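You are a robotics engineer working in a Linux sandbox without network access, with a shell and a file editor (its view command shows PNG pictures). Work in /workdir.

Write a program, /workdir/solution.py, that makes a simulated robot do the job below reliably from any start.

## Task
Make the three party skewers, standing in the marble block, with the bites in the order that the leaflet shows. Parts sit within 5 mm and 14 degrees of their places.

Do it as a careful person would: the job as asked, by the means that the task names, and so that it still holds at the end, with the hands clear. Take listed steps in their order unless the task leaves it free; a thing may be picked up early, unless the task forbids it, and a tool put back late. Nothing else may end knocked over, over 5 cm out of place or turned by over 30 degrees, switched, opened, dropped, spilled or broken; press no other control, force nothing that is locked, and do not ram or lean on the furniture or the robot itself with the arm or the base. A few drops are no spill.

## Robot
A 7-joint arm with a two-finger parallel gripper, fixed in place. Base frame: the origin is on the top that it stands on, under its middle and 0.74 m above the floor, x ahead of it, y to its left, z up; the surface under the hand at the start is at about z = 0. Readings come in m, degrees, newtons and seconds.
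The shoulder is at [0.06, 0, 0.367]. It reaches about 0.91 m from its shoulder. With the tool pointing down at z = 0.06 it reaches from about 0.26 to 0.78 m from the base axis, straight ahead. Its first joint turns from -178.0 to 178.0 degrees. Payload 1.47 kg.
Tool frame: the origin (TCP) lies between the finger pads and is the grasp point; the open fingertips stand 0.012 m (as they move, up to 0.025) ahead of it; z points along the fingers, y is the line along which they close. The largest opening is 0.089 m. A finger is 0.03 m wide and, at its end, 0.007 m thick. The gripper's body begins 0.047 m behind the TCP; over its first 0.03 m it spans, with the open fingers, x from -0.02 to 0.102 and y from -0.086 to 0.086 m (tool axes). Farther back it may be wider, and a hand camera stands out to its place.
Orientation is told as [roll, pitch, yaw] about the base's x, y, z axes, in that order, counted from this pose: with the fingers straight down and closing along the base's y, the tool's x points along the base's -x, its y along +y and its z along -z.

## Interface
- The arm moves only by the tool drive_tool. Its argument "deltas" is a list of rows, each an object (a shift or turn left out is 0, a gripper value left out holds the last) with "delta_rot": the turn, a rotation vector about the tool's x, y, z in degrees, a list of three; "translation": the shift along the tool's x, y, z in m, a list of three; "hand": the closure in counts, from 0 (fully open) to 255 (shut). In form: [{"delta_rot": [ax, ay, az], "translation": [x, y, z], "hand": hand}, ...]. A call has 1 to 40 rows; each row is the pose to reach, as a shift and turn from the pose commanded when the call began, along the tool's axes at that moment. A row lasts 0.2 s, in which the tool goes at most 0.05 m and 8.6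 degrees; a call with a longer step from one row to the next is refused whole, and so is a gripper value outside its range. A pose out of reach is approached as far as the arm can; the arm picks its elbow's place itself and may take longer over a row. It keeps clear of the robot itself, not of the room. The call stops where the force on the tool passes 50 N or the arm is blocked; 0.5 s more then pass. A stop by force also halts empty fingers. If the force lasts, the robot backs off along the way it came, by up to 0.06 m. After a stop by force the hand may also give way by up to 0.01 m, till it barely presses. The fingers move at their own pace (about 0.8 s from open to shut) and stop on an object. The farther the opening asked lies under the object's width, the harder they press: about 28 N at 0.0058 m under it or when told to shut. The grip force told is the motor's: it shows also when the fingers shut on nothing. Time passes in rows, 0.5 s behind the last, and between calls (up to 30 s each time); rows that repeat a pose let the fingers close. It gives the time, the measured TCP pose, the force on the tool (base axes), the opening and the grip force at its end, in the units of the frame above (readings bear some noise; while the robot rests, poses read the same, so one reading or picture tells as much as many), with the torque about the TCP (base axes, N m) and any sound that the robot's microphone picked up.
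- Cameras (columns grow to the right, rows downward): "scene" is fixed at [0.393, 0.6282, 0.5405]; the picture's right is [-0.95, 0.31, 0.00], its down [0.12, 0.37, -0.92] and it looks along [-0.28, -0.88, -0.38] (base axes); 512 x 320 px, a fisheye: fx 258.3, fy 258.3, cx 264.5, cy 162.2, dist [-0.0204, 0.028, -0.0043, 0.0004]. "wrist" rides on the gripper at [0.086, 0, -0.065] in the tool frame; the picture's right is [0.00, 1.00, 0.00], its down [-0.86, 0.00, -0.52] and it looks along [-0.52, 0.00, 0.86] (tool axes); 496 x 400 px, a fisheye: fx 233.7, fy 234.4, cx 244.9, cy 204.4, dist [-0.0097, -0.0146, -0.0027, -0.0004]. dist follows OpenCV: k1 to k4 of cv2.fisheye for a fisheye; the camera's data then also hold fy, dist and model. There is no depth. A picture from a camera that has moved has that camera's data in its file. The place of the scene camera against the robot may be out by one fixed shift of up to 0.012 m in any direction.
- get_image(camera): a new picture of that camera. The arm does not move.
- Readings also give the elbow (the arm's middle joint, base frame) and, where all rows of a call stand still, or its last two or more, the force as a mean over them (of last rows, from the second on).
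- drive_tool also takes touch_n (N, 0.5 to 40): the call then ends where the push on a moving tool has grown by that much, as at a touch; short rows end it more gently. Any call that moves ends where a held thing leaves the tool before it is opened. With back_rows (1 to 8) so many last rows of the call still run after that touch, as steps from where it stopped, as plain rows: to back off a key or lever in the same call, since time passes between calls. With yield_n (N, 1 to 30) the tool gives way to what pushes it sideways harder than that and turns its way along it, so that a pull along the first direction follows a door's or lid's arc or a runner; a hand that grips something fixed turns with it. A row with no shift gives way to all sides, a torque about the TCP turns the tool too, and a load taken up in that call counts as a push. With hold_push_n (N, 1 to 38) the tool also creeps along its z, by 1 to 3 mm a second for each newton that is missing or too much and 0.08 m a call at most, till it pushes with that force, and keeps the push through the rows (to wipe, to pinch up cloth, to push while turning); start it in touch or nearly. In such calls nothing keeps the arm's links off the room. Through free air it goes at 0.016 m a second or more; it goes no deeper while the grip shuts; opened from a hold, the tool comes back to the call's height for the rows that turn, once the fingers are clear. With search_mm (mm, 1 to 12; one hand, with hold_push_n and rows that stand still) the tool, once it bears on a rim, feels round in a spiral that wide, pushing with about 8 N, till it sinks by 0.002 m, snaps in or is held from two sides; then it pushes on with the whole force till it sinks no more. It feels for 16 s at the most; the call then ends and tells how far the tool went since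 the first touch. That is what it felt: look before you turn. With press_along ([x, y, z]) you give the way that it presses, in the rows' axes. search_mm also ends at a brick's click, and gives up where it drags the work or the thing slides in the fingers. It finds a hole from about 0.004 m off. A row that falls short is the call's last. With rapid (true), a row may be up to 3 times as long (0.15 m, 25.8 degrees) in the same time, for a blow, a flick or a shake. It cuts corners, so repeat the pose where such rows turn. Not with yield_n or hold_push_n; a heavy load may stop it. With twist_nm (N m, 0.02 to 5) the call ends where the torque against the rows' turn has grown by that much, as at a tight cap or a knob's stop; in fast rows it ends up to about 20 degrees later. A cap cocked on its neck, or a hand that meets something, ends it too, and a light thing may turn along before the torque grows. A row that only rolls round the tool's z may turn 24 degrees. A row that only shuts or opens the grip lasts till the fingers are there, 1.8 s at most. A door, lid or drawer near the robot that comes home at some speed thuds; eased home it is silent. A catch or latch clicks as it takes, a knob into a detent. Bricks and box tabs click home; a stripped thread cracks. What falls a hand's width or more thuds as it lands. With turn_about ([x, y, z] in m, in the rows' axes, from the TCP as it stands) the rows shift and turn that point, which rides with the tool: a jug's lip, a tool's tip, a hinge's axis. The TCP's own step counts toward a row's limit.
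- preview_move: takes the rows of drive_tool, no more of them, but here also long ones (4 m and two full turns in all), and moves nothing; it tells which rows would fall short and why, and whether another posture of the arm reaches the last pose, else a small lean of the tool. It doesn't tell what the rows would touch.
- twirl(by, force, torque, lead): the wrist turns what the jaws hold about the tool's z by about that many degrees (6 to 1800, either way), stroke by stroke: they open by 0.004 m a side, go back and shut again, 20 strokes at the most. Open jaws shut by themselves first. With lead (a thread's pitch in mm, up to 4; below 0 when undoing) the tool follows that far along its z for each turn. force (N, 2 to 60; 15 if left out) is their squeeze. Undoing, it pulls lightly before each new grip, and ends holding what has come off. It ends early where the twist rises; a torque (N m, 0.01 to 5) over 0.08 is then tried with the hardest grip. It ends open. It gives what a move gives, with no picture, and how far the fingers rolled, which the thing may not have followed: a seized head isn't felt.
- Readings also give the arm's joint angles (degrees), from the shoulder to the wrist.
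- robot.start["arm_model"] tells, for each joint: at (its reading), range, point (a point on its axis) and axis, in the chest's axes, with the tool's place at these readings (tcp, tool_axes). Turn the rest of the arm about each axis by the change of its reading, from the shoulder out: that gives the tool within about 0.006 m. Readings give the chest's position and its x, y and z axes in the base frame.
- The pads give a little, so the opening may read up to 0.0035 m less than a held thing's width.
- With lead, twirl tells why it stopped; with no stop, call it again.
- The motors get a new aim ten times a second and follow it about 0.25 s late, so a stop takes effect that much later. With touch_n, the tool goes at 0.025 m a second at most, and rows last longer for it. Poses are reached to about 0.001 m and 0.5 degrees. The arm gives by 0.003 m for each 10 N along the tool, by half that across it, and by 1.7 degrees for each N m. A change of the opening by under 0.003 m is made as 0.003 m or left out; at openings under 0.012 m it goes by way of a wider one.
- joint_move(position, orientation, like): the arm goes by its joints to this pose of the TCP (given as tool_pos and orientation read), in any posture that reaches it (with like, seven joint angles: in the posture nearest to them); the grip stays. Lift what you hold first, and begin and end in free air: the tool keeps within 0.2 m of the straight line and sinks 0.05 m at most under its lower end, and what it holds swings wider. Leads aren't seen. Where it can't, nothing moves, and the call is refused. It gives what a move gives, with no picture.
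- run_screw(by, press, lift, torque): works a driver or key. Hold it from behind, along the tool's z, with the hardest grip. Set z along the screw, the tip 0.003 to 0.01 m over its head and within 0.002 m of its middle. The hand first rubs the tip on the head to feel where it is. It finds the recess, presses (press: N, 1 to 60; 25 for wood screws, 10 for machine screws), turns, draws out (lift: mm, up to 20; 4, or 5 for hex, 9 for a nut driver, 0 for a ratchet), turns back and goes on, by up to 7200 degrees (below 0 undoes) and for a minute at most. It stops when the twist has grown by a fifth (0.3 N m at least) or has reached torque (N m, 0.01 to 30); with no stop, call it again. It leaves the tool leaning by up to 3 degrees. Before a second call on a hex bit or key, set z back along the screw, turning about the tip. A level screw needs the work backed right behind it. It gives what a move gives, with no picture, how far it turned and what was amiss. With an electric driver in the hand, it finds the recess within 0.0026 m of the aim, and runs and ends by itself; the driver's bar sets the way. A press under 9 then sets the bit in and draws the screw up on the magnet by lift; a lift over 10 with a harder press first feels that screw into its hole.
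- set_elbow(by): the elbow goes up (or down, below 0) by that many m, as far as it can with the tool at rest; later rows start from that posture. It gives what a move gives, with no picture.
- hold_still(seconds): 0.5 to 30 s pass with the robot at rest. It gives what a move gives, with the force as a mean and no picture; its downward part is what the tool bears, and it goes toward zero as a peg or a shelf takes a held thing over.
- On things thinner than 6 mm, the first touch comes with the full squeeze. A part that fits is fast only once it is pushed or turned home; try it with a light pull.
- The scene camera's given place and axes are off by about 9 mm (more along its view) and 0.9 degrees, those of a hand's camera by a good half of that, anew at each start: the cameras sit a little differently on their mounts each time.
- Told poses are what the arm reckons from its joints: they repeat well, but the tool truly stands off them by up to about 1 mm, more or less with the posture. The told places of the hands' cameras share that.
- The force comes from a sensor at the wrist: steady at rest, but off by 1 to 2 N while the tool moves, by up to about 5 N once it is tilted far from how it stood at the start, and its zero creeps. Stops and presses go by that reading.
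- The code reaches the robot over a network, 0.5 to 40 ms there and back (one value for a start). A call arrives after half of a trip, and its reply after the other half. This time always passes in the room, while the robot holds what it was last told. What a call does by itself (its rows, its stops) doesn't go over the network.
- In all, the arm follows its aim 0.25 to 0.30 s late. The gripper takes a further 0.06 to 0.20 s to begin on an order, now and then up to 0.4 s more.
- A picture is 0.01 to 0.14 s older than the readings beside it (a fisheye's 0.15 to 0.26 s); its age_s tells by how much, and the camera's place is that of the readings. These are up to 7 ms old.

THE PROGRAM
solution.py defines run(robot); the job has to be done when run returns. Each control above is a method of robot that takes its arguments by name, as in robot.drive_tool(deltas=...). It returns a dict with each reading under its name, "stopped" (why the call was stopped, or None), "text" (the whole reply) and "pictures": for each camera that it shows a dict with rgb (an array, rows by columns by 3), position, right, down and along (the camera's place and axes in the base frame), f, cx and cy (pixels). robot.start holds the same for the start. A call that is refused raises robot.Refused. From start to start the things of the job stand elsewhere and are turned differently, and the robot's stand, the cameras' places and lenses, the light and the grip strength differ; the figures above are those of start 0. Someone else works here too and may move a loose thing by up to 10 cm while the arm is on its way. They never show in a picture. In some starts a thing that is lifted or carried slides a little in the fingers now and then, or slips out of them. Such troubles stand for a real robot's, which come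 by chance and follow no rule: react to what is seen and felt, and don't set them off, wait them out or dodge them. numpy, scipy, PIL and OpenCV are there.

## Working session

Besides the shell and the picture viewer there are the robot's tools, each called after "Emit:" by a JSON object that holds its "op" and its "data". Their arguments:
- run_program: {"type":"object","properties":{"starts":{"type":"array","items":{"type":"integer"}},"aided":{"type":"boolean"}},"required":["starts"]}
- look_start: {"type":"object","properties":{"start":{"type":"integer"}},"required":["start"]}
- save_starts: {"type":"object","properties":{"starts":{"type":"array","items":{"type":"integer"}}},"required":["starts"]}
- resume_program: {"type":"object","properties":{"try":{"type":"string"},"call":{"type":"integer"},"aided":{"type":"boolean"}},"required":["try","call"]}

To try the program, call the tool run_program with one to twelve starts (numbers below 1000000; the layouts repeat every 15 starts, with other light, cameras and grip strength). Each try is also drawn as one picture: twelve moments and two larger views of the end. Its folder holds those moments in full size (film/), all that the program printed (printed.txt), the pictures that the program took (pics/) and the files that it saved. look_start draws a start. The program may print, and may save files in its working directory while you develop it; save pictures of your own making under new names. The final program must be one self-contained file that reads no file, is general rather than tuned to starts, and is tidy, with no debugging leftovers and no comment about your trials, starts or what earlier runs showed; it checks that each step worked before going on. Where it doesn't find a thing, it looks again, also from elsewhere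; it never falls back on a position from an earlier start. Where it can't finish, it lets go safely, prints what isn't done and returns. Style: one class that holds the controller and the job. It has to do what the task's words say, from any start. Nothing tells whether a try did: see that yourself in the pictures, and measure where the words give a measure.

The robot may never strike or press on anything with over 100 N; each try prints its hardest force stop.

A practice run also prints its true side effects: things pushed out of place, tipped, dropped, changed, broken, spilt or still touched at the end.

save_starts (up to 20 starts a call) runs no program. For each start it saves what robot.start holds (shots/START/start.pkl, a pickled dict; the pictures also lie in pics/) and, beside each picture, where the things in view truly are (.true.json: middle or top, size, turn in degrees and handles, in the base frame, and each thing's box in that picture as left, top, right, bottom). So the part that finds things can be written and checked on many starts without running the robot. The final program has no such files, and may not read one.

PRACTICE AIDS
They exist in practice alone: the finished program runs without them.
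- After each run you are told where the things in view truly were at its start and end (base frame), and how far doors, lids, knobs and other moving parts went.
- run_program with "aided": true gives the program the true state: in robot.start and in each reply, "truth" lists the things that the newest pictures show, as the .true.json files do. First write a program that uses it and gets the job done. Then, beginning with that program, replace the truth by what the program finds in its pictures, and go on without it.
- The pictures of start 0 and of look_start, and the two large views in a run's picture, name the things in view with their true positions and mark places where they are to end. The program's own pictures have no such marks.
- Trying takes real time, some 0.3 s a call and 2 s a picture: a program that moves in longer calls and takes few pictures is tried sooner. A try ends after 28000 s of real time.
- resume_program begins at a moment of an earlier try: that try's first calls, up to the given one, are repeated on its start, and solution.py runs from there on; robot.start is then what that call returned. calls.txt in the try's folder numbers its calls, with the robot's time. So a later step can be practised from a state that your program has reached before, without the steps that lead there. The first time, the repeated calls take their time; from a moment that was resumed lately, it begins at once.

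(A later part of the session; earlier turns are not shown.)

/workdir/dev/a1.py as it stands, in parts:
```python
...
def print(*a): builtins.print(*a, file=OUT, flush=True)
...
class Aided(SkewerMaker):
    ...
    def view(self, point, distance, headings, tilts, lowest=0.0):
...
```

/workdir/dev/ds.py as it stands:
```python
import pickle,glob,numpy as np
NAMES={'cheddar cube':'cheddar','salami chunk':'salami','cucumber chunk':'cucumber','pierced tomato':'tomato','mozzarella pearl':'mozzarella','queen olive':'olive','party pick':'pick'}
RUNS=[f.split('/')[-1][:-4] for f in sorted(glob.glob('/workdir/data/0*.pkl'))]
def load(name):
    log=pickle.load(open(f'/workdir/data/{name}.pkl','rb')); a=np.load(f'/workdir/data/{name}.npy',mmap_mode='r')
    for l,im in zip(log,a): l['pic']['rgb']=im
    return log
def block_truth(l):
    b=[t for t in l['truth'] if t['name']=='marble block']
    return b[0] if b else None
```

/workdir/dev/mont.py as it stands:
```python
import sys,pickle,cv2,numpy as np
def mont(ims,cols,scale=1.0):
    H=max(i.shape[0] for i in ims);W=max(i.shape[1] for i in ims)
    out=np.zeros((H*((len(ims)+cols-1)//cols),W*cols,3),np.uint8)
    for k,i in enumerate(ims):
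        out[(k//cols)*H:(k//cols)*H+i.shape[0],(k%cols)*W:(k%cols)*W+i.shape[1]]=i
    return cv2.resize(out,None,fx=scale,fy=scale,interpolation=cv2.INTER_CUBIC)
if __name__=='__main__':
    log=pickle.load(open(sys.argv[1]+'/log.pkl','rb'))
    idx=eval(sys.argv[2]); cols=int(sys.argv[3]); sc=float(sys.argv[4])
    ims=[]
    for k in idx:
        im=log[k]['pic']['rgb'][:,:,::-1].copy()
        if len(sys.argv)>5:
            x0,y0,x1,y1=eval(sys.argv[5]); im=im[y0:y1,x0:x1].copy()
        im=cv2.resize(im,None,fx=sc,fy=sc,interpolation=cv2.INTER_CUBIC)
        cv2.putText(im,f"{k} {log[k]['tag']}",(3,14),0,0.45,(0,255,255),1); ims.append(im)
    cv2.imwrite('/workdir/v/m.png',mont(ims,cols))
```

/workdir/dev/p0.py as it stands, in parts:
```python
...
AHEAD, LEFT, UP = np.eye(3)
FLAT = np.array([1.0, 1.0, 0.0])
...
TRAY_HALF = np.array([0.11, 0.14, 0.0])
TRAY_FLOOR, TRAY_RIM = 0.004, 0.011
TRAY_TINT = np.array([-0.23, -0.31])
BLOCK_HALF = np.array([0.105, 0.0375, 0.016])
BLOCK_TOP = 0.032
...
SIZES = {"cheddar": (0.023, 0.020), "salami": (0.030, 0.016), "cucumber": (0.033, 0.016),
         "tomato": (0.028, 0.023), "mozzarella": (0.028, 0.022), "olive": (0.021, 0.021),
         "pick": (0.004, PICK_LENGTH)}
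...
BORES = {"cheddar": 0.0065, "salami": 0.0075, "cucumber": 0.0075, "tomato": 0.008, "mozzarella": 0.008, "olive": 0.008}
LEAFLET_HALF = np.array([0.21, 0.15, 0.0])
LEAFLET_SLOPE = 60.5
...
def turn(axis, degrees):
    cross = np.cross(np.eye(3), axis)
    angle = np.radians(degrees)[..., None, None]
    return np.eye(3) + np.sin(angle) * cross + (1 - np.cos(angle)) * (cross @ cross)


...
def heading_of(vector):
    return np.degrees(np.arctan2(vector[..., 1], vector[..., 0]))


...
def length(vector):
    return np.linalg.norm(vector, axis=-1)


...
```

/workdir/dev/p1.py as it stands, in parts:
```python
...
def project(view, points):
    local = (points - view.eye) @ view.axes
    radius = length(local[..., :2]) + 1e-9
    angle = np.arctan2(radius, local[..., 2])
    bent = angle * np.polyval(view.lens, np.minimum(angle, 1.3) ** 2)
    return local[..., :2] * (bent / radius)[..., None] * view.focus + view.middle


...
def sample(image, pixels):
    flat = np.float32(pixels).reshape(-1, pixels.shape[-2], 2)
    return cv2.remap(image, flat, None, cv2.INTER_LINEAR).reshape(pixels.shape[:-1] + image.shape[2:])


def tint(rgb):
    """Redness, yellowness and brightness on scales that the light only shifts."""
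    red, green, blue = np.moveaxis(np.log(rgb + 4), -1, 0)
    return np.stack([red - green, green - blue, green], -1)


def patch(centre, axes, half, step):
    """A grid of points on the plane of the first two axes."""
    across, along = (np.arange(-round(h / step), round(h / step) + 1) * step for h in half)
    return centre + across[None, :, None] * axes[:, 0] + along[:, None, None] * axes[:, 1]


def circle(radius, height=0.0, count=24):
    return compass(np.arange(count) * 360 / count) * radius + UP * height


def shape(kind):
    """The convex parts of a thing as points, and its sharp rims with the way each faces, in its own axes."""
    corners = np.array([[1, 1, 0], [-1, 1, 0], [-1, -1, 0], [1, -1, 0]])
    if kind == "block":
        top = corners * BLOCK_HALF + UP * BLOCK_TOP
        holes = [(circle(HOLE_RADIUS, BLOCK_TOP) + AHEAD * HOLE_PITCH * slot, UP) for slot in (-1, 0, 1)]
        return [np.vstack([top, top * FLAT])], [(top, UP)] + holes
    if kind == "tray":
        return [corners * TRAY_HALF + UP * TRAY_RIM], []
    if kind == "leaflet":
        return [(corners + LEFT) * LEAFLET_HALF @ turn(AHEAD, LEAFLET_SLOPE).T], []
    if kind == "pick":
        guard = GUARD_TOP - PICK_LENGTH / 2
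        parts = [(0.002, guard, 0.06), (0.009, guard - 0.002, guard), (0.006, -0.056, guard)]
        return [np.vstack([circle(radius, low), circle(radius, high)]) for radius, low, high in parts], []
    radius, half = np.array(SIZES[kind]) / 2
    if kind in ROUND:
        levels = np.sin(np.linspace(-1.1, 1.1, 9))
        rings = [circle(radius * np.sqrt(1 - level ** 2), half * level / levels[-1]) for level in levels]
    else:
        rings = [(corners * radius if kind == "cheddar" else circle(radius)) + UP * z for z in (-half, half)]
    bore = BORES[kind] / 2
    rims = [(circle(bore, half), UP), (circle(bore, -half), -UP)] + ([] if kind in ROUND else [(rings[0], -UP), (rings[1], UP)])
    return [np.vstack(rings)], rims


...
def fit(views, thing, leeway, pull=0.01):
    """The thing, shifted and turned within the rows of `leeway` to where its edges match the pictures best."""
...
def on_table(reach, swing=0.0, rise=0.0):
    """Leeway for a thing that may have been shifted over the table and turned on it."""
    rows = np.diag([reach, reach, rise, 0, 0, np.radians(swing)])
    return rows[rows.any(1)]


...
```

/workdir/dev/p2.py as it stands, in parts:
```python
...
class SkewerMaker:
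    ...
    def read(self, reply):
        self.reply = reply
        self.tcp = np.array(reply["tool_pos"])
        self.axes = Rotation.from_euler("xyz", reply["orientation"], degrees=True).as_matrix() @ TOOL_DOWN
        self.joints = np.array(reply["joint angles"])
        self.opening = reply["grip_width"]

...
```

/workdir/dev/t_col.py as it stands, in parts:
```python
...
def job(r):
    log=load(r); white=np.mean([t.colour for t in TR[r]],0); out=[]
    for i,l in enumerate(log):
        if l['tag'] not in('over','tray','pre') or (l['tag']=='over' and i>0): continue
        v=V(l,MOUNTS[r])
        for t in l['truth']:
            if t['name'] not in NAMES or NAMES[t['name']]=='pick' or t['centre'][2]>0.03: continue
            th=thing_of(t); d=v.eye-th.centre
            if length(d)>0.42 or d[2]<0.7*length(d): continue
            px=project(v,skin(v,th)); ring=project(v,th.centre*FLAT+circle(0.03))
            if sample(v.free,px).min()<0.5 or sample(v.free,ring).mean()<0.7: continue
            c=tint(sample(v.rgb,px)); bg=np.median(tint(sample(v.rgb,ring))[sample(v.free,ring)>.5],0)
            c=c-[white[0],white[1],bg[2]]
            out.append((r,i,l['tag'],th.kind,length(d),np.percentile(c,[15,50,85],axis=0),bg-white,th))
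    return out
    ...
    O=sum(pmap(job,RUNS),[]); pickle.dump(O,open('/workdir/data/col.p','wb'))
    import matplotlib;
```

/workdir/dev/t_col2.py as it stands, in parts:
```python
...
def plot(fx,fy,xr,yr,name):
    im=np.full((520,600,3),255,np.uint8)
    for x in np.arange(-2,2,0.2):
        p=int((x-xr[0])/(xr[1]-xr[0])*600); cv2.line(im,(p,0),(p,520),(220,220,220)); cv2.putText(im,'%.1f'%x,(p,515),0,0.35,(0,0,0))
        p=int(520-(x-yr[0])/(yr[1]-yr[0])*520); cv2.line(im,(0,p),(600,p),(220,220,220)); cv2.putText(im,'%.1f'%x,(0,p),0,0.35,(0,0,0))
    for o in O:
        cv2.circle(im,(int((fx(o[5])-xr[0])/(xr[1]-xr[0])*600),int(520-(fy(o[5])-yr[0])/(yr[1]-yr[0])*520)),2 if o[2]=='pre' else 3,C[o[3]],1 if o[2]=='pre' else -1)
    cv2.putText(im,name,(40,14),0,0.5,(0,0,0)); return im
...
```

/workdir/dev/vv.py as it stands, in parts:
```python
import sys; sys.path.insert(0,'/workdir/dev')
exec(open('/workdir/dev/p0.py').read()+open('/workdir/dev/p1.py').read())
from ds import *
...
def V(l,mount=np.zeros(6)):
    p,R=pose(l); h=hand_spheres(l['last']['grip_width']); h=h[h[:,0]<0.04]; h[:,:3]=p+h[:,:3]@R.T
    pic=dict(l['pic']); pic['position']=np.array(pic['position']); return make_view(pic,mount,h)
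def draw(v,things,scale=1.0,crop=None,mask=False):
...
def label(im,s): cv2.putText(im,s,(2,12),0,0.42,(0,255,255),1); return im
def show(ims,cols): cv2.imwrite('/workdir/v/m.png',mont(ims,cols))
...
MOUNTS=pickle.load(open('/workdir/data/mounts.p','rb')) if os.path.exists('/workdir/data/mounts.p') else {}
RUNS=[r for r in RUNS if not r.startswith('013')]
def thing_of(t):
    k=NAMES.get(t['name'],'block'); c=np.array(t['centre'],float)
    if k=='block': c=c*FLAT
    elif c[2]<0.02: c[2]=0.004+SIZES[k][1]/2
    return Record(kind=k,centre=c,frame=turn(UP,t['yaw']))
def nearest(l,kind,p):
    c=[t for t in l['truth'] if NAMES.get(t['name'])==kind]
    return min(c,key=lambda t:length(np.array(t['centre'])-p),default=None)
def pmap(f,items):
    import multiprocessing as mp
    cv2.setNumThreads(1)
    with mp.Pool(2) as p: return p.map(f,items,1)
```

View /workdir/v/m.png

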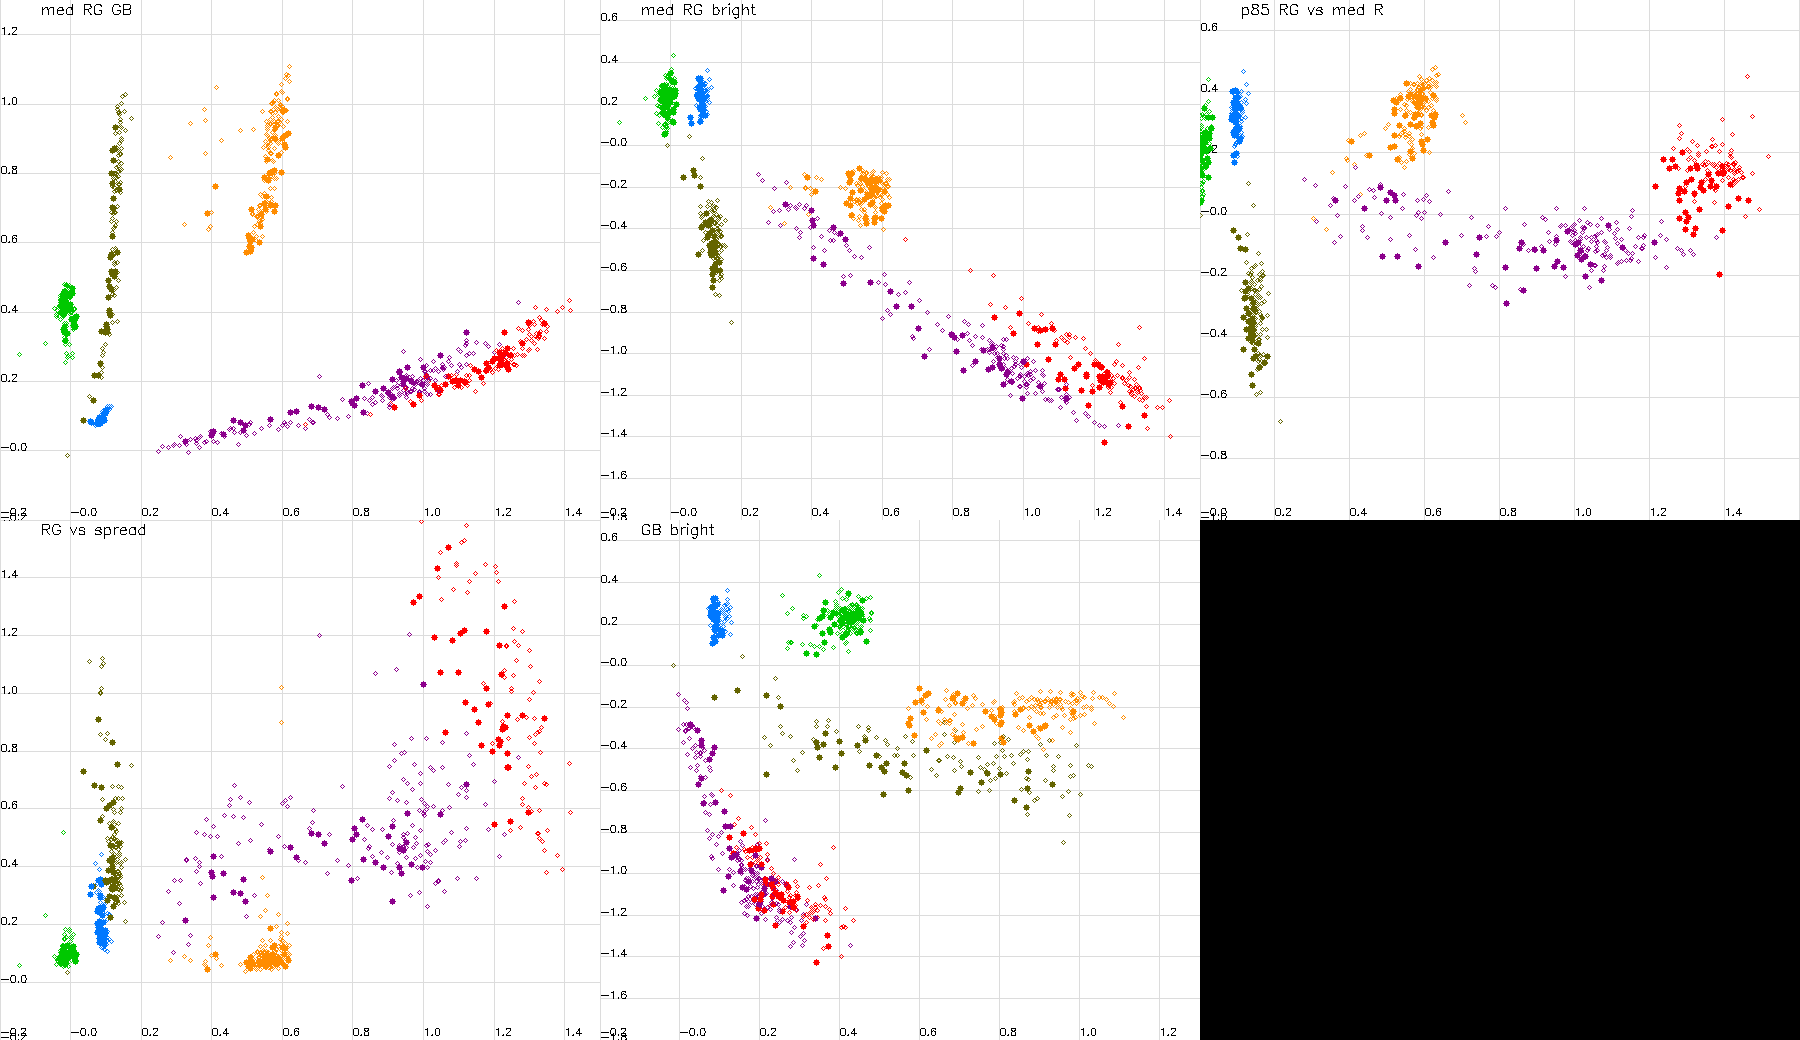

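```bash
cd /workdir/dev; python - <<'EOF'
s=open('t_col.py').read()
s=s.replace("            out.append((r,i,l['tag'],th.kind,length(d),np.percentile(c,[15,50,85],axis=0),bg-white,th))",
"""            rgb=np.exp(2.2*np.stack([c[:,2]+c[:,0],c[:,2],c[:,2]-c[:,1]],1)); lin=np.stack([rgb[:,0]-rgb[:,1],rgb[:,1]-rgb[:,2],rgb[:,2]],1)
            out.append((r,i,l['tag'],th.kind,length(d),np.percentile(lin,[15,50,85],axis=0),bg-white,th))""").replace("    import matplotlib; \n","")
open('t_col.py','w').write(s)
s=open('t_col2.py').read()
a=s.index('show([')
s=s[:a]+'''show([plot(lambda c:c[1,0],lambda c:c[1,1],(-.4,2.2),(-.2,1.4),'med R-G G-B'),plot(lambda c:c[2,0],lambda c:c[1,2],(-.4,2.2),(-.1,2),'p85 R-G, B'),plot(lambda c:c[1,0],lambda c:c[2,2]-c[0,2],(-.4,2.2),(-.1,2),'R-G, B spread')],3)
for k in C:
    a=np.array([o[5][1] for o in O if o[3]==k]); print(k,np.percentile(a,[1,50,99],axis=0).T.tolist().__repr__() if 0 else np.percentile(a,[1,50,99],axis=0).T.ravel())
'''
s=s.replace('np.arange(-2,2,0.2)','np.arange(-2,3,0.2)')
open('t_col2.py','w').write(s)
EOF
python t_col.py; python t_col2.py
```

```text
cheddar [0.64 1.56 2.04 0.34 0.53 0.67 0.06 0.09 0.18]
salami [0.43 0.7  0.88 0.01 0.03 0.06 0.03 0.08 0.63]
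cucumber [-0.15 -0.06  0.05  0.58  0.99  1.32  0.51  0.66  0.98]
tomato [0.73 1.26 1.79 0.03 0.04 0.06 0.02 0.05 0.2 ]
mozzarella [0.17 0.36 0.56 0.2  0.31 0.46 1.05 1.39 1.69]
olive [0.05 0.1  0.18 0.11 0.25 0.37 0.02 0.08 0.73]
```

View /workdir/v/m.png

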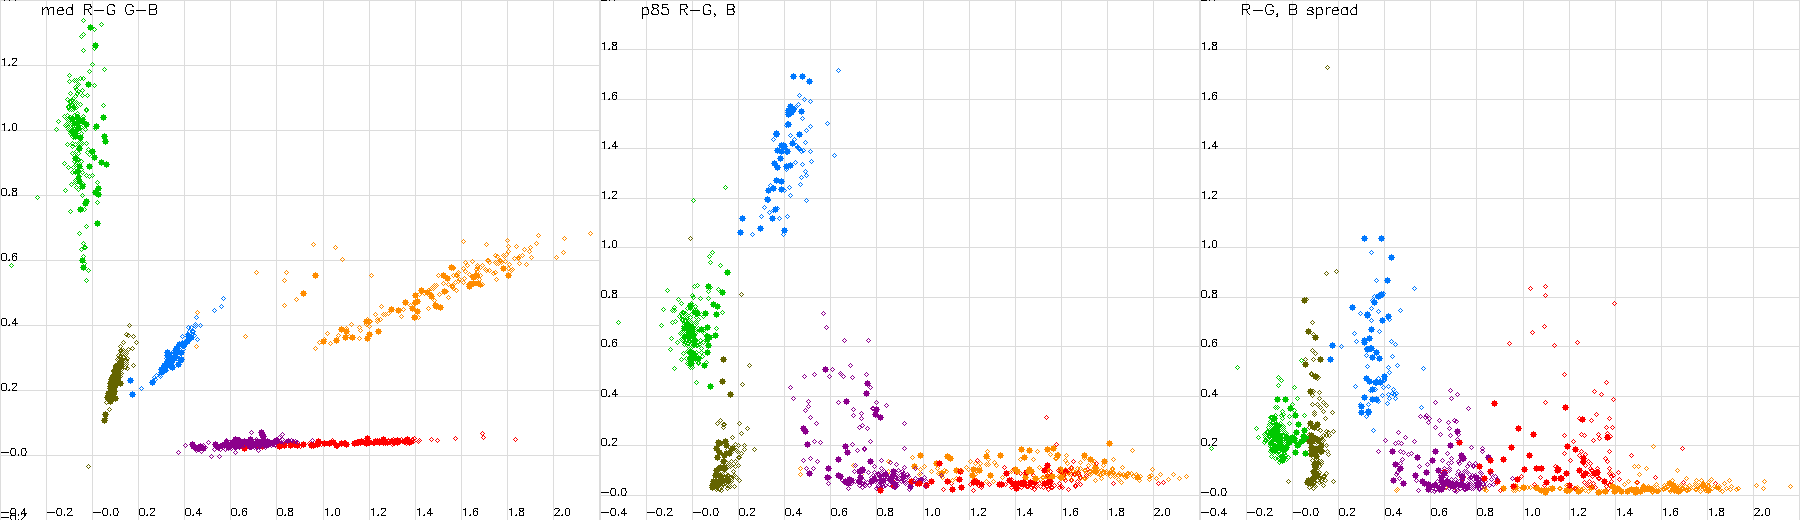

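```bash
cd /workdir/dev; cat >> p1.py <<'EOF'


def colour_misfit(view, centre, white):
    """For each kind of bite, how unlike it the spot round `centre` is in hue, depth of colour and paleness."""
    spot = project(view, centre + np.vstack([circle(radius) for radius in (0.005, 0.007, 0.009)]))
    ring = project(view, centre + circle(0.028))
    light = np.median(sample(view.rgb, ring)[:, 1]) + 4
    red, green, blue = ((sample(view.rgb, spot) + 4) / light / np.exp([white[0], 0, -white[1]])).T ** 2.2
    chroma = np.array([np.percentile(red - green, 65), np.percentile(green - blue, 65)])
    seen = np.array([heading_of(chroma), np.log(length(chroma) + 0.01), np.median(blue)])
    if SEEN is not None: SEEN.append(seen)
    return {kind: length((seen - [hue, np.log(depth), pale]) / [8, 0.3, 0.25]) for kind, (hue, depth, pale) in COLOURS.items()}


def find_spots(view, reach):
    """Places on the table where something of a bite's size differs in colour from all that is round it."""
    step, sight = 0.002, view.axes[:, 2]
    grid = patch(view.eye + sight * (0.016 - view.eye[2]) / sight[2], np.eye(3), (reach, reach), step)
    pixels = project(view, grid)
    free, colour = sample(view.free, pixels), tint(sample(view.rgb, pixels))
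    free *= length(grid - view.eye) < 1.6 * view.eye[2]
    inner, outer = cv2.GaussianBlur(colour, (0, 0), 0.005 / step), cv2.GaussianBlur(colour, (0, 0), 0.003 / step)
    contrast = np.sort([length(inner - np.roll(outer, np.int32(np.round(shift[:2] / step)), (0, 1))) for shift in circle(0.024, count=10)], 0)[1]
    contrast = cv2.GaussianBlur(contrast, (0, 0), 1.5) * cv2.erode(free, np.ones((9, 9)))
    peaks = (contrast > 0.08) & (contrast == cv2.dilate(contrast, np.ones((15, 15))))
    return grid[peaks], contrast[peaks]
EOF
python - <<'EOF'
s=open('/workdir/dev/p0.py').read()
s=s.replace('LEAFLET_HALF =','''COLOURS = {"cheddar": (20, 1.65, 0.1), "salami": (3, 0.72, 0.15), "cucumber": (93, 1.0, 0.66),
           "tomato": (2, 1.35, 0.1), "mozzarella": (41, 0.5, 1.35), "olive": (68, 0.28, 0.15)}
LEAFLET_HALF =''',1)
open('/workdir/dev/p0.py','w').write(s)
EOF
echo 'SEEN=None' >> vv.py
cat > t_det.py <<'EOF'
from vv import *
import vv
TR=pickle.load(open('/workdir/data/trays.p','rb'))
def job(r):
    log=load(r); white=np.mean([t.colour for t in TR[r]],0); out=[]; miss=[]
    for i,l in enumerate(log):
        if l['tag']!='tray': continue
        v=V(l,MOUNTS[r]); S,C=find_spots(v,0.25)
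        T=[thing_of(t) for t in l['truth'] if t['name'] in NAMES and NAMES[t['name']]!='pick']
        for s,c in zip(S,C):
            m=colour_misfit(v,s,white); k0=min(m,key=m.get)
            t=min(T,key=lambda t:length(t.centre-s)); true=t.kind if length((t.centre-s)*FLAT)<0.012 else None
            if m[k0]>6 and not true: continue
            res={}
            for k in m:
                if m[k]<m[k0]+3:
                    f=fit([v],Record(kind=k,centre=s*FLAT+UP*(0.004+SIZES[k][1]/2),frame=np.eye(3)),on_table(0.007,45 if k=='cheddar' else 0))
                    vv.SEEN=[]; res[k]=(f,colour_misfit(v,f.centre*FLAT+UP*0.02,white)[k],vv.SEEN[0])
            out.append((r,i,true,c,res,length((t.centre-s)*FLAT)))
        for t in T:
            d=v.eye-t.centre
            if length(d)<1.4*d[2] and sample(v.free,project(v,t.centre+circle(0.015))).min()>.5 and min(length((S-t.centre)*FLAT))>0.012: miss.append((r,i,t.kind))
    return out,miss
if __name__=='__main__':
    t0=time.time(); R=pmap(job,RUNS); O=sum((r[0] for r in R),[]); print('miss',sum((r[1] for r in R),[]),time.time()-t0)
    pickle.dump(O,open('/workdir/data/det.p','wb'))
    for k in COLOURS:
        a=[o for o in O if o[2]==k]; b=np.array([(o[3],o[5]*1000,o[4][k][0].support,o[4][k][1],*o[4][k][2]) for o in a if k in o[4]])
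        print(k,len(a),len(b),'min',b.min(0),'med',np.median(b,0),'max',b.max(0))
        for k2 in COLOURS:
            b=np.array([(o[4][k2][0].support-o[4][k][0].support,o[4][k2][1]-o[4][k][1]) for o in a if k2 in o[4] and k in o[4] and k2!=k])
            if len(b): print('    as',k2,len(b),b.min(0),np.median(b,0),b.max(0))
    F=sorted([(round(x[0].support,2),round(x[1],1),round(o[3],2),k,o[0][4:],o[1]) for o in O if o[2] is None for k,x in o[4].items() if x[1]<4],reverse=True)
    print(len(F)); [print(*f) for f in F[:14]]
EOF
python t_det.py
```

```text
miss [('012_start33', 2, 'mozzarella'), ('017_start109', 1, 'cucumber'), ('017_start109', 2, 'mozzarella'), ('017_start111', 2, 'mozzarella'), ('017_start114', 2, 'mozzarella')] 54.40218186378479
cheddar 38 38 min [ 0.69  0.45  0.68  0.08 16.92  0.07  0.07] med [ 0.92  1.41  0.76  0.48 18.54  0.41  0.11] max [ 1.11  4.1   0.81  1.79 29.76  0.75  0.21]
    as salami 24 [-0.32  1.03] [-0.27  2.07] [-0.13  3.02]
    as tomato 38 [-0.2   0.83] [-0.14  1.69] [-0.02  2.21]
salami 38 38 min [ 0.42  0.37  0.7   0.23  3.17 -0.78  0.04] med [ 1.17  1.39  0.79  0.76  4.01 -0.38  0.1 ] max [1.51 3.61 0.83 1.64 6.68 0.06 0.48]
    as cheddar 18 [-0.5   1.38] [-0.35  2.33] [-0.26  2.86]
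    as tomato 38 [-0.19 -0.16] [-0.12  1.86] [-0.06  2.29]
cucumber 37 37 min [ 0.32  0.37  0.63  0.1  85.26 -0.52  0.46] med [ 0.4   2.16  0.72  0.77 92.05  0.01  0.65] max [ 0.5   4.48  0.8   1.84 94.69  0.3   0.89]
    as olive 2 [-0.29  2.44] [-0.29  2.46] [-0.28  2.48]
tomato 38 38 min [ 1.35  0.57  0.8   0.13  1.67 -0.11  0.03] med [1.56 1.79 0.85 0.41 1.84 0.25 0.05] max [1.7  3.37 0.88 1.39 1.98 0.44 0.09]
    as cheddar 36 [-0.42  1.62] [-0.38  2.  ] [-0.32  2.21]
    as salami 38 [-0.38 -0.76] [-0.25  1.71] [-0.1   2.17]
mozzarella 34 34 min [ 0.11  0.5   0.52  0.15 37.08 -1.19  1.2 ] med [ 0.14  2.62  0.63  0.68 40.16 -0.64  1.47] max [ 0.21  6.68  0.77  2.84 58.77 -0.47  1.81]
    as olive 1 [0.05 1.73] [0.05 1.73] [0.05 1.73]
olive 38 38 min [ 0.53  0.48  0.72  0.27 60.31 -1.94  0.03] med [ 0.78  1.98  0.82  0.56 66.74 -1.35  0.11] max [ 1.05  6.95  0.87  2.3  70.09 -1.08  0.43]
1294
0.51 3.4 0.51 olive start33 2
0.49 3.6 0.56 mozzarella start107 2
0.49 2.7 0.23 olive start109 2
0.49 2.6 0.19 olive start109 1
0.49 2.5 0.14 olive start19 2
0.48 2.4 0.21 olive start19 1
0.47 3.5 0.24 olive start110 2
0.47 3.5 0.23 olive start109 2
0.47 3.1 0.39 olive start111 1
0.47 2.6 0.31 olive start110 1
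0.46 3.8 0.53 olive start112 2
0.46 2.5 0.25 olive start116 1
0.45 3.9 0.55 olive start105 2
0.45 3.5 0.22 olive start119 2
```

```bash
cd /workdir/dev; cat > t_pk.py <<'EOF'
from vv import *
TR=pickle.load(open('/workdir/data/trays.p','rb'))
ims=[]
for r in RUNS:
    log=load(r); tr=TR[r][0]; P=[thing_of(t) for t in log[1]['truth'] if t['name']=='party pick']
    fr=tr.frame if tr.frame[:,0]@(TR[r][1].centre-tr.centre)>0 else tr.frame@turn(UP,180)
    print(r[4:],sorted([tuple((((p.centre-tr.centre)@fr)*1000).round(0)) for p in P]).__repr__().replace('np.float64',''),[t['tilt'] for t in log[1]['truth'] if t['name']=='party pick'])
    if len(ims)<18:
        for l in (log[1],[l for l in log if l['tag']=='pre'][0]):
            v=V(l,MOUNTS[r]); c=Record(kind='pick',centre=np.mean([p.centre for p in P],0)-UP*0.02,frame=np.eye(3)); o=np.clip(np.int32(project(v,c.centre))-100,0,[296,200])
            ims.append(cv2.resize(np.uint8(v.rgb[o[1]:o[1]+200,o[0]:o[0]+200,::-1]),None,fx=1.5,fy=1.5,interpolation=cv2.INTER_CUBIC))
show(ims,6)
EOF
python t_pk.py
```

```text
start10 [((-58.0), (100.0), (74.0)), ((2.0), (98.0), (74.0)), ((61.0), (97.0), (74.0))] [0, 0, 0]
start19 [((-58.0), (101.0), (74.0)), ((2.0), (100.0), (74.0)), ((62.0), (101.0), (74.0))] [0, 0, 0]
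start2 [((-58.0), (101.0), (74.0)), ((3.0), (101.0), (74.0)), ((63.0), (100.0), (74.0))] [0, 0, 0]
start31 [((-59.0), (99.0), (74.0)), ((1.0), (98.0), (74.0)), ((62.0), (98.0), (74.0))] [0, 0, 0]
start33 [((-59.0), (100.0), (74.0)), ((2.0), (100.0), (74.0)), ((61.0), (100.0), (74.0))] [0, 0, 0]
start6 [((-59.0), (95.0), (74.0)), ((0.0), (96.0), (74.0)), ((60.0), (97.0), (74.0))] [0, 0, 0]
start8 [((-55.0), (101.0), (74.0)), ((5.0), (100.0), (74.0)), ((64.0), (100.0), (74.0))] [0, 0, 0]
start105 [((-58.0), (102.0), (74.0)), ((2.0), (102.0), (74.0)), ((62.0), (102.0), (74.0))] [0, 0, 0]
start106 [((-60.0), (93.0), (74.0)), ((0.0), (94.0), (74.0)), ((60.0), (93.0), (74.0))] [0, 0, 0]
start107 [((-62.0), (99.0), (74.0)), ((-1.0), (100.0), (74.0)), ((58.0), (101.0), (74.0))] [0, 0, 0]
start108 [((-59.0), (103.0), (74.0)), ((2.0), (103.0), (74.0)), ((62.0), (102.0), (74.0))] [0, 0, 0]
start109 [((-59.0), (98.0), (74.0)), ((1.0), (98.0), (74.0)), ((61.0), (99.0), (74.0))] [0, 0, 0]
start110 [((-60.0), (96.0), (74.0)), ((-1.0), (97.0), (74.0)), ((60.0), (97.0), (74.0))] [0, 0, 0]
start111 [((-56.0), (103.0), (74.0)), ((3.0), (102.0), (74.0)), ((63.0), (102.0), (74.0))] [0, 0, 0]
start112 [((-59.0), (101.0), (74.0)), ((1.0), (100.0), (74.0)), ((61.0), (101.0), (74.0))] [0, 0, 0]
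start114 [((-57.0), (97.0), (74.0)), ((3.0), (97.0), (74.0)), ((63.0), (97.0), (74.0))] [0, 0, 0]
start116 [((-59.0), (99.0), (74.0)), ((0.0), (100.0), (74.0)), ((61.0), (100.0), (74.0))] [0, 0, 0]
start118 [((-60.0), (99.0), (74.0)), ((0.0), (99.0), (74.0)), ((59.0), (99.0), (74.0))] [0, 0, 0]
start119 [((-60.0), (99.0), (74.0)), ((1.0), (99.0), (74.0)), ((61.0), (100.0), (74.0))] [0, 0, 0]
```

View /workdir/v/m.png

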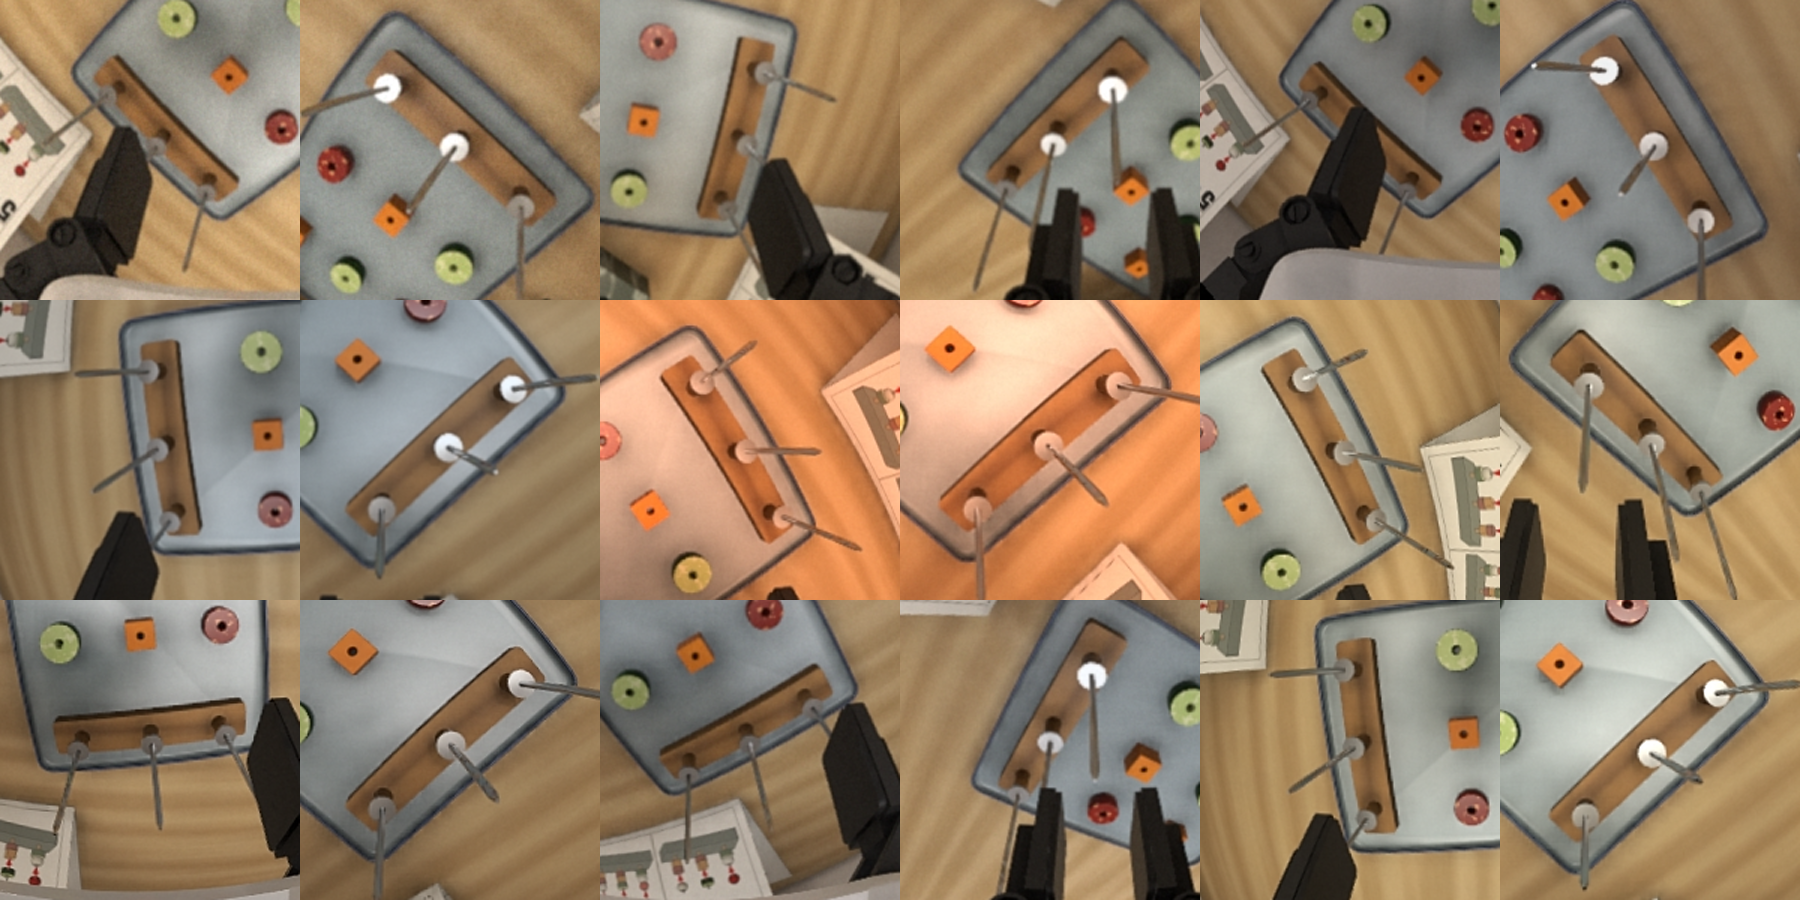

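```bash
cd /workdir/dev; cat >> p1.py <<'EOF'


def rod_support(views, starts, ends):
    """From 0 to 1, how clearly the pictures show a thin rod along each of many lines."""
    total, count = 0.0, 0.0
    points = starts[:, None] + (ends - starts)[:, None] * np.linspace(0, 1, 14)[:, None]
    for view in views:
        side = np.cross(ends - starts, starts - view.eye)[:, None]
        side = side / length(side)[..., None] * (0.003 + 0.006 * length(points - view.eye))[..., None]
        pixels = [project(view, points + side * k) for k in (-1, 0, 1)]
        left, middle, right = (tint(sample(view.rgb, spot)) * [1.5, 1.5, 1] for spot in pixels)
        ridge = np.sqrt(np.maximum(((middle - left) * (middle - right)).sum(2), 0))
        ridge = np.maximum(ridge - length(left - right) / 3 - 0.04, 0)
        shown = sample(view.free, pixels[1]) * (length(pixels[1][:, -1] - pixels[1][:, 0]) > 15)[:, None]
        total, count = total + (shown * ridge / (ridge + 0.08)).sum(1), count + shown.sum(1)
    return total / np.maximum(count, 10)
EOF
cat > t_pk2.py <<'EOF'
from vv import *
TR=pickle.load(open('/workdir/data/trays.p','rb'))
def job(r):
    log=load(r); views=[V(l,MOUNTS[r]) for l in log[:3]]; P=[thing_of(t) for t in log[1]['truth'] if t['name']=='party pick']; out=[]; ims=[]
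    for k,tr in enumerate(TR[r]):
        g=patch(tr.centre,tr.frame,TRAY_HALF[:2],0.002); f=g.reshape(-1,3); vs=[views[0],views[1+k]]
        s=np.float32(rod_support(vs,f+UP*0.055,f+UP*0.138).reshape(g.shape[:2])); ims.append(cv2.applyColorMap(np.uint8(cv2.resize(s,None,fx=1.5,fy=1.5)*300),cv2.COLORMAP_JET))
        pk=(s==cv2.dilate(s,np.ones((21,21))))&(s>0.15)
        for c,sc in sorted(zip(g[pk],s[pk]),key=lambda x:-x[1])[:4]:
            th=fit(vs,Record(kind='pick',centre=c+UP*0.074,frame=np.eye(3)),on_table(0.008))
            e=min(length(p.centre-th.centre) for p in P); out.append('%.2f/%.2f/%.0f'%(sc,th.support,e*1000))
        out.append('|')
    return r[4:]+' '+' '.join(out),np.hstack(ims)
O=pmap(job,RUNS)
for o in O: print(o[0])
show([o[1] for o in O],5)
EOF
python t_pk2.py
```

```text
start10 0.66/0.27/16 0.65/0.42/2 0.42/0.40/2 0.39/0.19/172 | 0.39/0.09/380 0.36/0.11/420 0.34/0.12/497 0.26/0.09/442 |
start19 0.63/0.42/1 0.42/0.16/21 0.39/0.18/30 0.34/0.12/163 | 0.39/0.13/389 0.31/0.10/419 0.28/0.08/363 0.28/0.09/495 |
start2 0.80/0.46/2 0.73/0.33/42 0.67/0.48/1 0.43/0.17/38 | 0.46/0.18/483 0.40/0.09/393 0.40/0.13/405 0.38/0.08/453 |
start31 0.81/0.49/2 0.71/0.45/1 0.59/0.50/1 0.39/0.21/31 | 0.39/0.11/467 0.38/0.15/562 0.36/0.22/513 0.35/0.11/453 |
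start33 0.72/0.49/1 0.70/0.44/1 0.61/0.46/1 0.41/0.08/149 | 0.33/0.07/340 0.29/0.13/349 0.27/0.20/505 0.25/0.17/537 |
start6 0.71/0.41/1 0.58/0.39/4 0.50/0.08/160 0.44/0.39/2 | 0.41/0.10/355 0.35/0.14/464 0.32/0.11/415 0.31/0.09/351 |
start8 0.73/0.39/12 0.66/0.52/2 0.62/0.52/1 0.50/0.14/25 | 0.78/0.45/431 0.35/0.29/492 0.32/0.27/458 0.27/0.12/551 |
start105 0.73/0.42/1 0.56/0.46/1 0.56/0.44/2 0.47/0.16/29 | 0.42/0.12/477 0.36/0.30/438 0.36/0.10/412 0.32/0.13/534 |
start106 0.79/0.49/4 0.73/0.43/2 0.59/0.43/3 0.35/0.11/110 | 0.40/0.23/515 0.38/0.26/457 0.38/0.15/563 0.37/0.09/443 |
start107 0.83/0.39/17 0.75/0.52/0 0.74/0.72/9 0.47/0.10/44 | 0.42/0.19/483 0.37/0.09/457 0.37/0.29/538 0.34/0.33/434 |
start108 0.84/0.43/22 0.84/0.50/1 0.75/0.36/18 0.37/0.15/45 | 0.40/0.29/398 0.36/0.08/379 0.35/0.26/452 0.34/0.12/494 |
start109 0.75/0.46/1 0.47/0.21/16 0.40/0.12/158 0.38/0.37/2 | 0.39/0.09/432 0.35/0.09/389 0.31/0.08/366 0.28/0.09/495 |
start110 0.55/0.41/2 0.55/0.37/0 0.42/0.17/173 0.36/0.16/15 | 0.37/0.09/418 0.32/0.09/370 0.27/0.10/358 0.26/0.09/473 |
start111 0.64/0.43/3 0.60/0.31/11 0.49/0.46/2 0.40/0.14/95 | 0.41/0.29/454 0.34/0.12/428 0.31/0.17/412 0.28/0.15/466 |
start112 0.71/0.51/1 0.53/0.33/18 0.43/0.13/56 0.41/0.24/16 | 0.39/0.12/434 0.39/0.12/420 0.32/0.21/482 0.29/0.12/527 |
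start114 0.72/0.44/3 0.58/0.28/42 0.55/0.40/21 0.53/0.42/2 | 0.46/0.12/413 0.39/0.10/367 0.33/0.22/346 0.29/0.11/482 |
start116 0.62/0.38/0 0.39/0.17/17 0.38/0.38/1 0.35/0.16/163 | 0.40/0.08/390 0.34/0.16/495 0.31/0.12/432 0.30/0.07/376 |
start118 0.72/0.46/3 0.62/0.47/2 0.50/0.16/31 0.49/0.26/24 | 0.49/0.31/410 0.38/0.31/448 0.36/0.07/476 0.32/0.18/498 |
start119 0.58/0.41/1 0.46/0.26/31 0.44/0.31/1 0.37/0.13/93 | 0.50/0.12/428 0.41/0.10/375 0.29/0.19/481 0.29/0.20/535 |
```

```bash
cd /workdir/dev; python - <<'EOF'
s=open('p1.py').read()
s=s.replace('''    if kind == "leaflet":''','''    if kind == "holder":
        top = corners * HOLDER_HALF + UP * HOLDER_TOP
        return [np.vstack([top, top * FLAT + UP * TRAY_FLOOR])], [(top, UP)]
    if kind == "leaflet":''')
s+='''

def find_holder(views, trays):
    """The picks' holder: the brownest strip that runs across a tray."""
    guesses = []
    for view, tray in product(views, trays):
        grid = patch(tray.centre + UP * HOLDER_TOP, tray.frame, (HOLDER_HALF[0], TRAY_HALF[1] - 0.02), 0.002)
        pixels = project(view, grid)
        brown = sample(view.free, pixels) * (tint(sample(view.rgb, pixels)) - tray.colour)[..., :2].min(2).clip(0, 0.4)
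        strips = np.convolve(brown.mean(1), np.ones(15) / 15, "same")
        guesses.append((strips.max(), grid[strips.argmax()].mean(0) * FLAT, tray.frame))
    score, centre, frame = max(guesses, key=lambda guess: guess[0])
    holder = fit(views, Record(kind="holder", centre=centre, frame=frame), on_table(0.012, 3))
    holder.score = score
    return holder
'''
open('p1.py','w').write(s)
s=open('p0.py').read()
s=s.replace('BLOCK_HALF =','HOLDER_HALF = np.array([0.08, 0.015, 0.0])\nHOLDER_TOP, HOLDER_PITCH = 0.018, 0.06\nBLOCK_HALF =',1)
open('p0.py','w').write(s)
EOF
cat > t_pk3.py <<'EOF'
from vv import *
TR=pickle.load(open('/workdir/data/trays.p','rb'))
def job(r):
    log=load(r); views=[V(l,MOUNTS[r]) for l in log[:3]]; P=[thing_of(t) for t in log[1]['truth'] if t['name']=='party pick']; out=[]
    H=find_holder(views,TR[r]); e=(H.centre-np.mean([p.centre for p in P],0))@H.frame*1000
    for i,l in enumerate(log):
        if l['tag'] not in('pre','tray') : continue
        v=V(l,MOUNTS[r])
        if length(v.eye-H.centre)>0.4: continue
        for k in(-1,0,1):
            c=H.centre+H.frame[:,0]*HOLDER_PITCH*k+UP*0.074
            px=project(v,c+UP*np.linspace(-.03,.06,10)[:,None])
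            if sample(v.free,px).mean()<0.7 or length(px[0]-px[-1])<20: continue
            t=nearest(l,'pick',c); there=t is not None and length(t['centre']-c)<0.01
            f=fit([v],Record(kind='pick',centre=c,frame=np.eye(3)),on_table(0.005))
            s=rod_support([v],f.centre[None]-UP*0.02,f.centre[None]+UP*0.062)[0]
            out.append((there,f.support,s,length(t['centre']-f.centre)*1000 if there else 0,r,i))
    return r[4:]+' %.2f %.2f %s'%(H.score,H.support,e[:2]),out,draw(views[1],[H],2,150),H
O=pmap(job,RUNS)
print(' | '.join(o[0] for o in O)); pickle.dump({r:o[3] for r,o in zip(RUNS,O)},open('/workdir/data/holders.p','wb'))
A=sum((o[1] for o in O),[])
for th in(True,False):
    a=np.array([x[1:4] for x in A if x[0]==th]); print(th,len(a),np.percentile(a,[0,2,10,50,90,98,100],axis=0).T, np.percentile(a[:,0]+a[:,1],[0,2,10,50,90,98,100]))
show([o[2] for o in O[:12]],6)
EOF
python t_pk3.py
```

```text
start10 0.31 0.57 [4.47 1.49] | start19 0.33 0.60 [-4.46  0.06] | start2 0.23 0.59 [4.85 0.06] | start31 0.31 0.63 [-3.91  1.28] | start33 0.30 0.60 [ 4.93 -0.01] | start6 0.30 0.51 [6.13 0.22] | start8 0.33 0.65 [-2.7   0.13] | start105 0.36 0.62 [-4.24  1.04] | start106 0.31 0.60 [-5.1  -2.26] | start107 0.24 0.65 [5.04 1.14] | start108 0.37 0.62 [-3.33  0.73] | start109 0.33 0.60 [-5.52 -0.81] | start110 0.31 0.56 [-5.61 -0.71] | start111 0.31 0.61 [ 2.49 -1.15] | start112 0.27 0.64 [-5.76 -0.31] | start114 0.30 0.61 [ 3.98 -0.63] | start116 0.28 0.60 [-4.28 -0.12] | start118 0.34 0.65 [-6.46  0.52] | start119 0.31 0.60 [-4.83 -0.49]
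True 145 [[0.37 0.39 0.44 0.52 0.59 0.61 0.63]
 [0.09 0.24 0.4  0.66 0.82 0.87 0.89]
 [0.07 0.21 0.47 1.17 2.11 3.12 3.61]] [0.47 0.68 0.89 1.18 1.38 1.46 1.5 ]
False 128 [[0.03 0.04 0.06 0.13 0.19 0.25 0.26]
 [0.   0.   0.   0.02 0.17 0.27 0.32]
 [0.   0.   0.   0.   0.   0.   0.  ]] [0.03 0.04 0.07 0.16 0.31 0.52 0.55]
```

View /workdir/v/m.png

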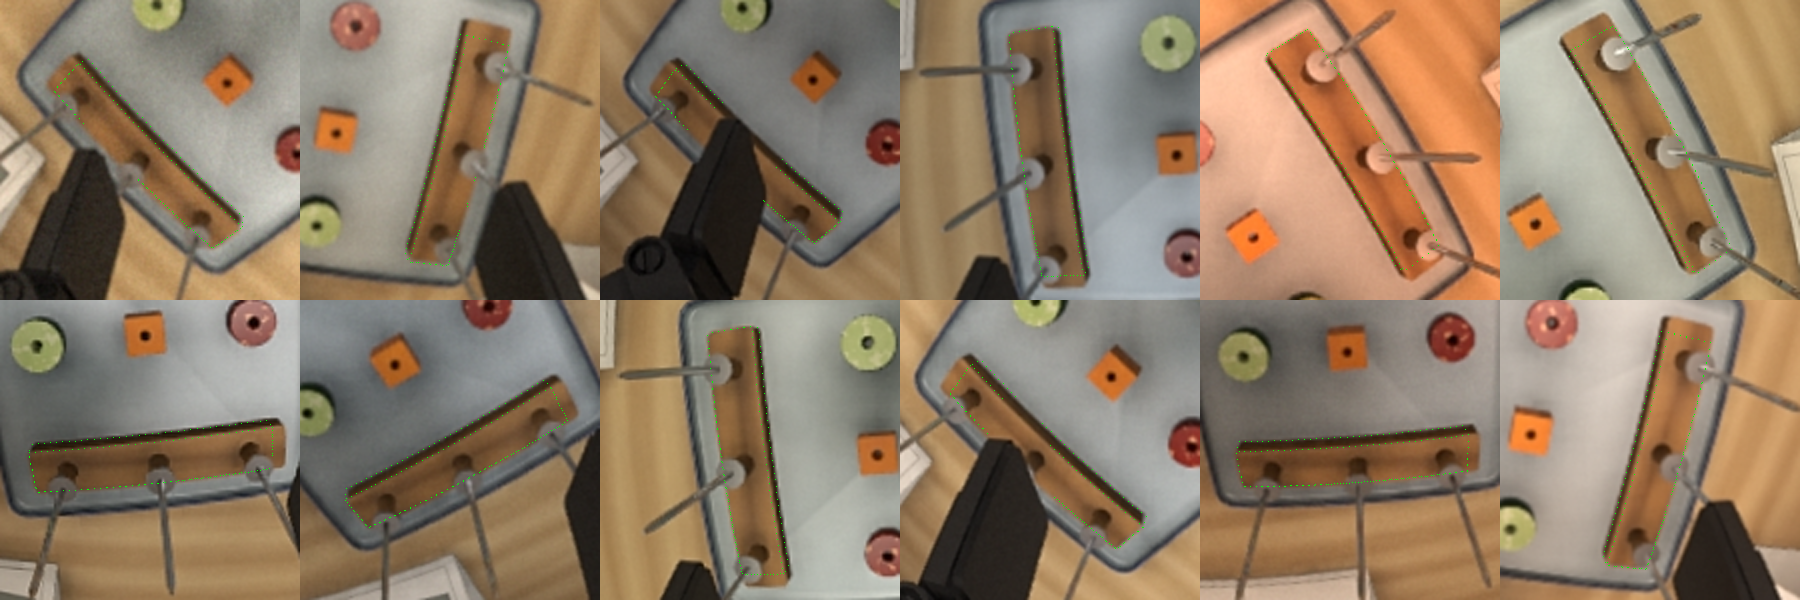

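```bash
cd /workdir/dev; sed -i 's/HOLDER_HALF = np.array(\[0.08,/HOLDER_HALF = np.array([0.085,/' p0.py; cat > t_pl.py <<'EOF'
from vv import *
import collections
ims=[]; cnt=collections.Counter()
for r in RUNS:
    log=load(r)
    for l in log:
        if l['tag']=='down': cnt[(l['kind']=='pick',l['tilt'])]+=1
print(cnt)
log=load(RUNS[8]); 
def row(log,i):
    for l in log[i-2:i+2]:
        v=V(l,MOUNTS[RUNS[8]]); b=block_truth(l); ims.append(label(draw(v,[thing_of(b)] if b else [],0.85),'%s %s %d'%(l['tag'],l['kind'],l['tilt'])))
D=[i for i,l in enumerate(log) if l['tag']=='down']
print([(log[i]['kind'],log[i]['tilt']) for i in D])
for i in (D[1],D[4],D[13],[i for i in D if log[i]['tilt']<0][-1]): row(log,i)
show(ims,4)
EOF
python t_pl.py; grep -h "MOVED" ../runs/01[127]*/out.txt | cut -c1-150; grep -h "^   pick" ../runs/017*/out.txt | sort | uniq -c | sort -rn | head -8
```

```text
Counter({(False, 30): 130, (False, -30): 55, (True, 0): 46, (True, 10): 9, (False, -38): 1, (True, 20): 1})
[('pick', 10), ('pick', 10), ('pick', 10), ('cucumber', -30), ('salami', -30), ('cheddar', -30), ('mozzarella', 30), ('cheddar', -30), ('salami', -30), ('tomato', 30), ('cucumber', -30), ('mozzarella', 30), ('olive', 30), ('tomato', 30), ('olive', 30)]
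   MOVED LATE {'name': 'pierced tomato', 'centre': [0.281, -0.185, 0.016], 'size': [0.028, 0.028, 0.023], 'yaw': -136.0, 'tilt': 0, 'foot_top_z': [0.0
   MOVED {'name': 'cheddar cube', 'centre': [0.187, 0.095, 0.014], 'size': [0.023, 0.023, 0.02], 'yaw': -39.0, 'tilt': 0, 'foot_top_z': [0.004, 0.024]
   MOVED {'name': 'cheddar cube', 'centre': [0.192, 0.069, 0.014], 'size': [0.023, 0.023, 0.02], 'yaw': -38.0, 'tilt': 0, 'foot_top_z': [0.004, 0.024]
   MOVED LATE {'name': 'cucumber chunk', 'centre': [0.35, 0.116, 0.012], 'size': [0.033, 0.033, 0.016], 'yaw': -44.0, 'tilt': 0, 'foot_top_z': [0.004,
     29    pick [ 0.  0. 78.] 0
      8    pick [ 0. -1. 78.] 0
      4    pick [-1.3 -1.1 78. ] 0
      4    pick [-1.  -0.6 78. ] 0
      4    pick [-0.7  0.1 78. ] 0
      4    pick [-0.5 -0.1 78. ] 0
      4    pick [-0.4  0.1 78. ] 0
      4    pick [-0.3 -0.6 78. ] 0
```

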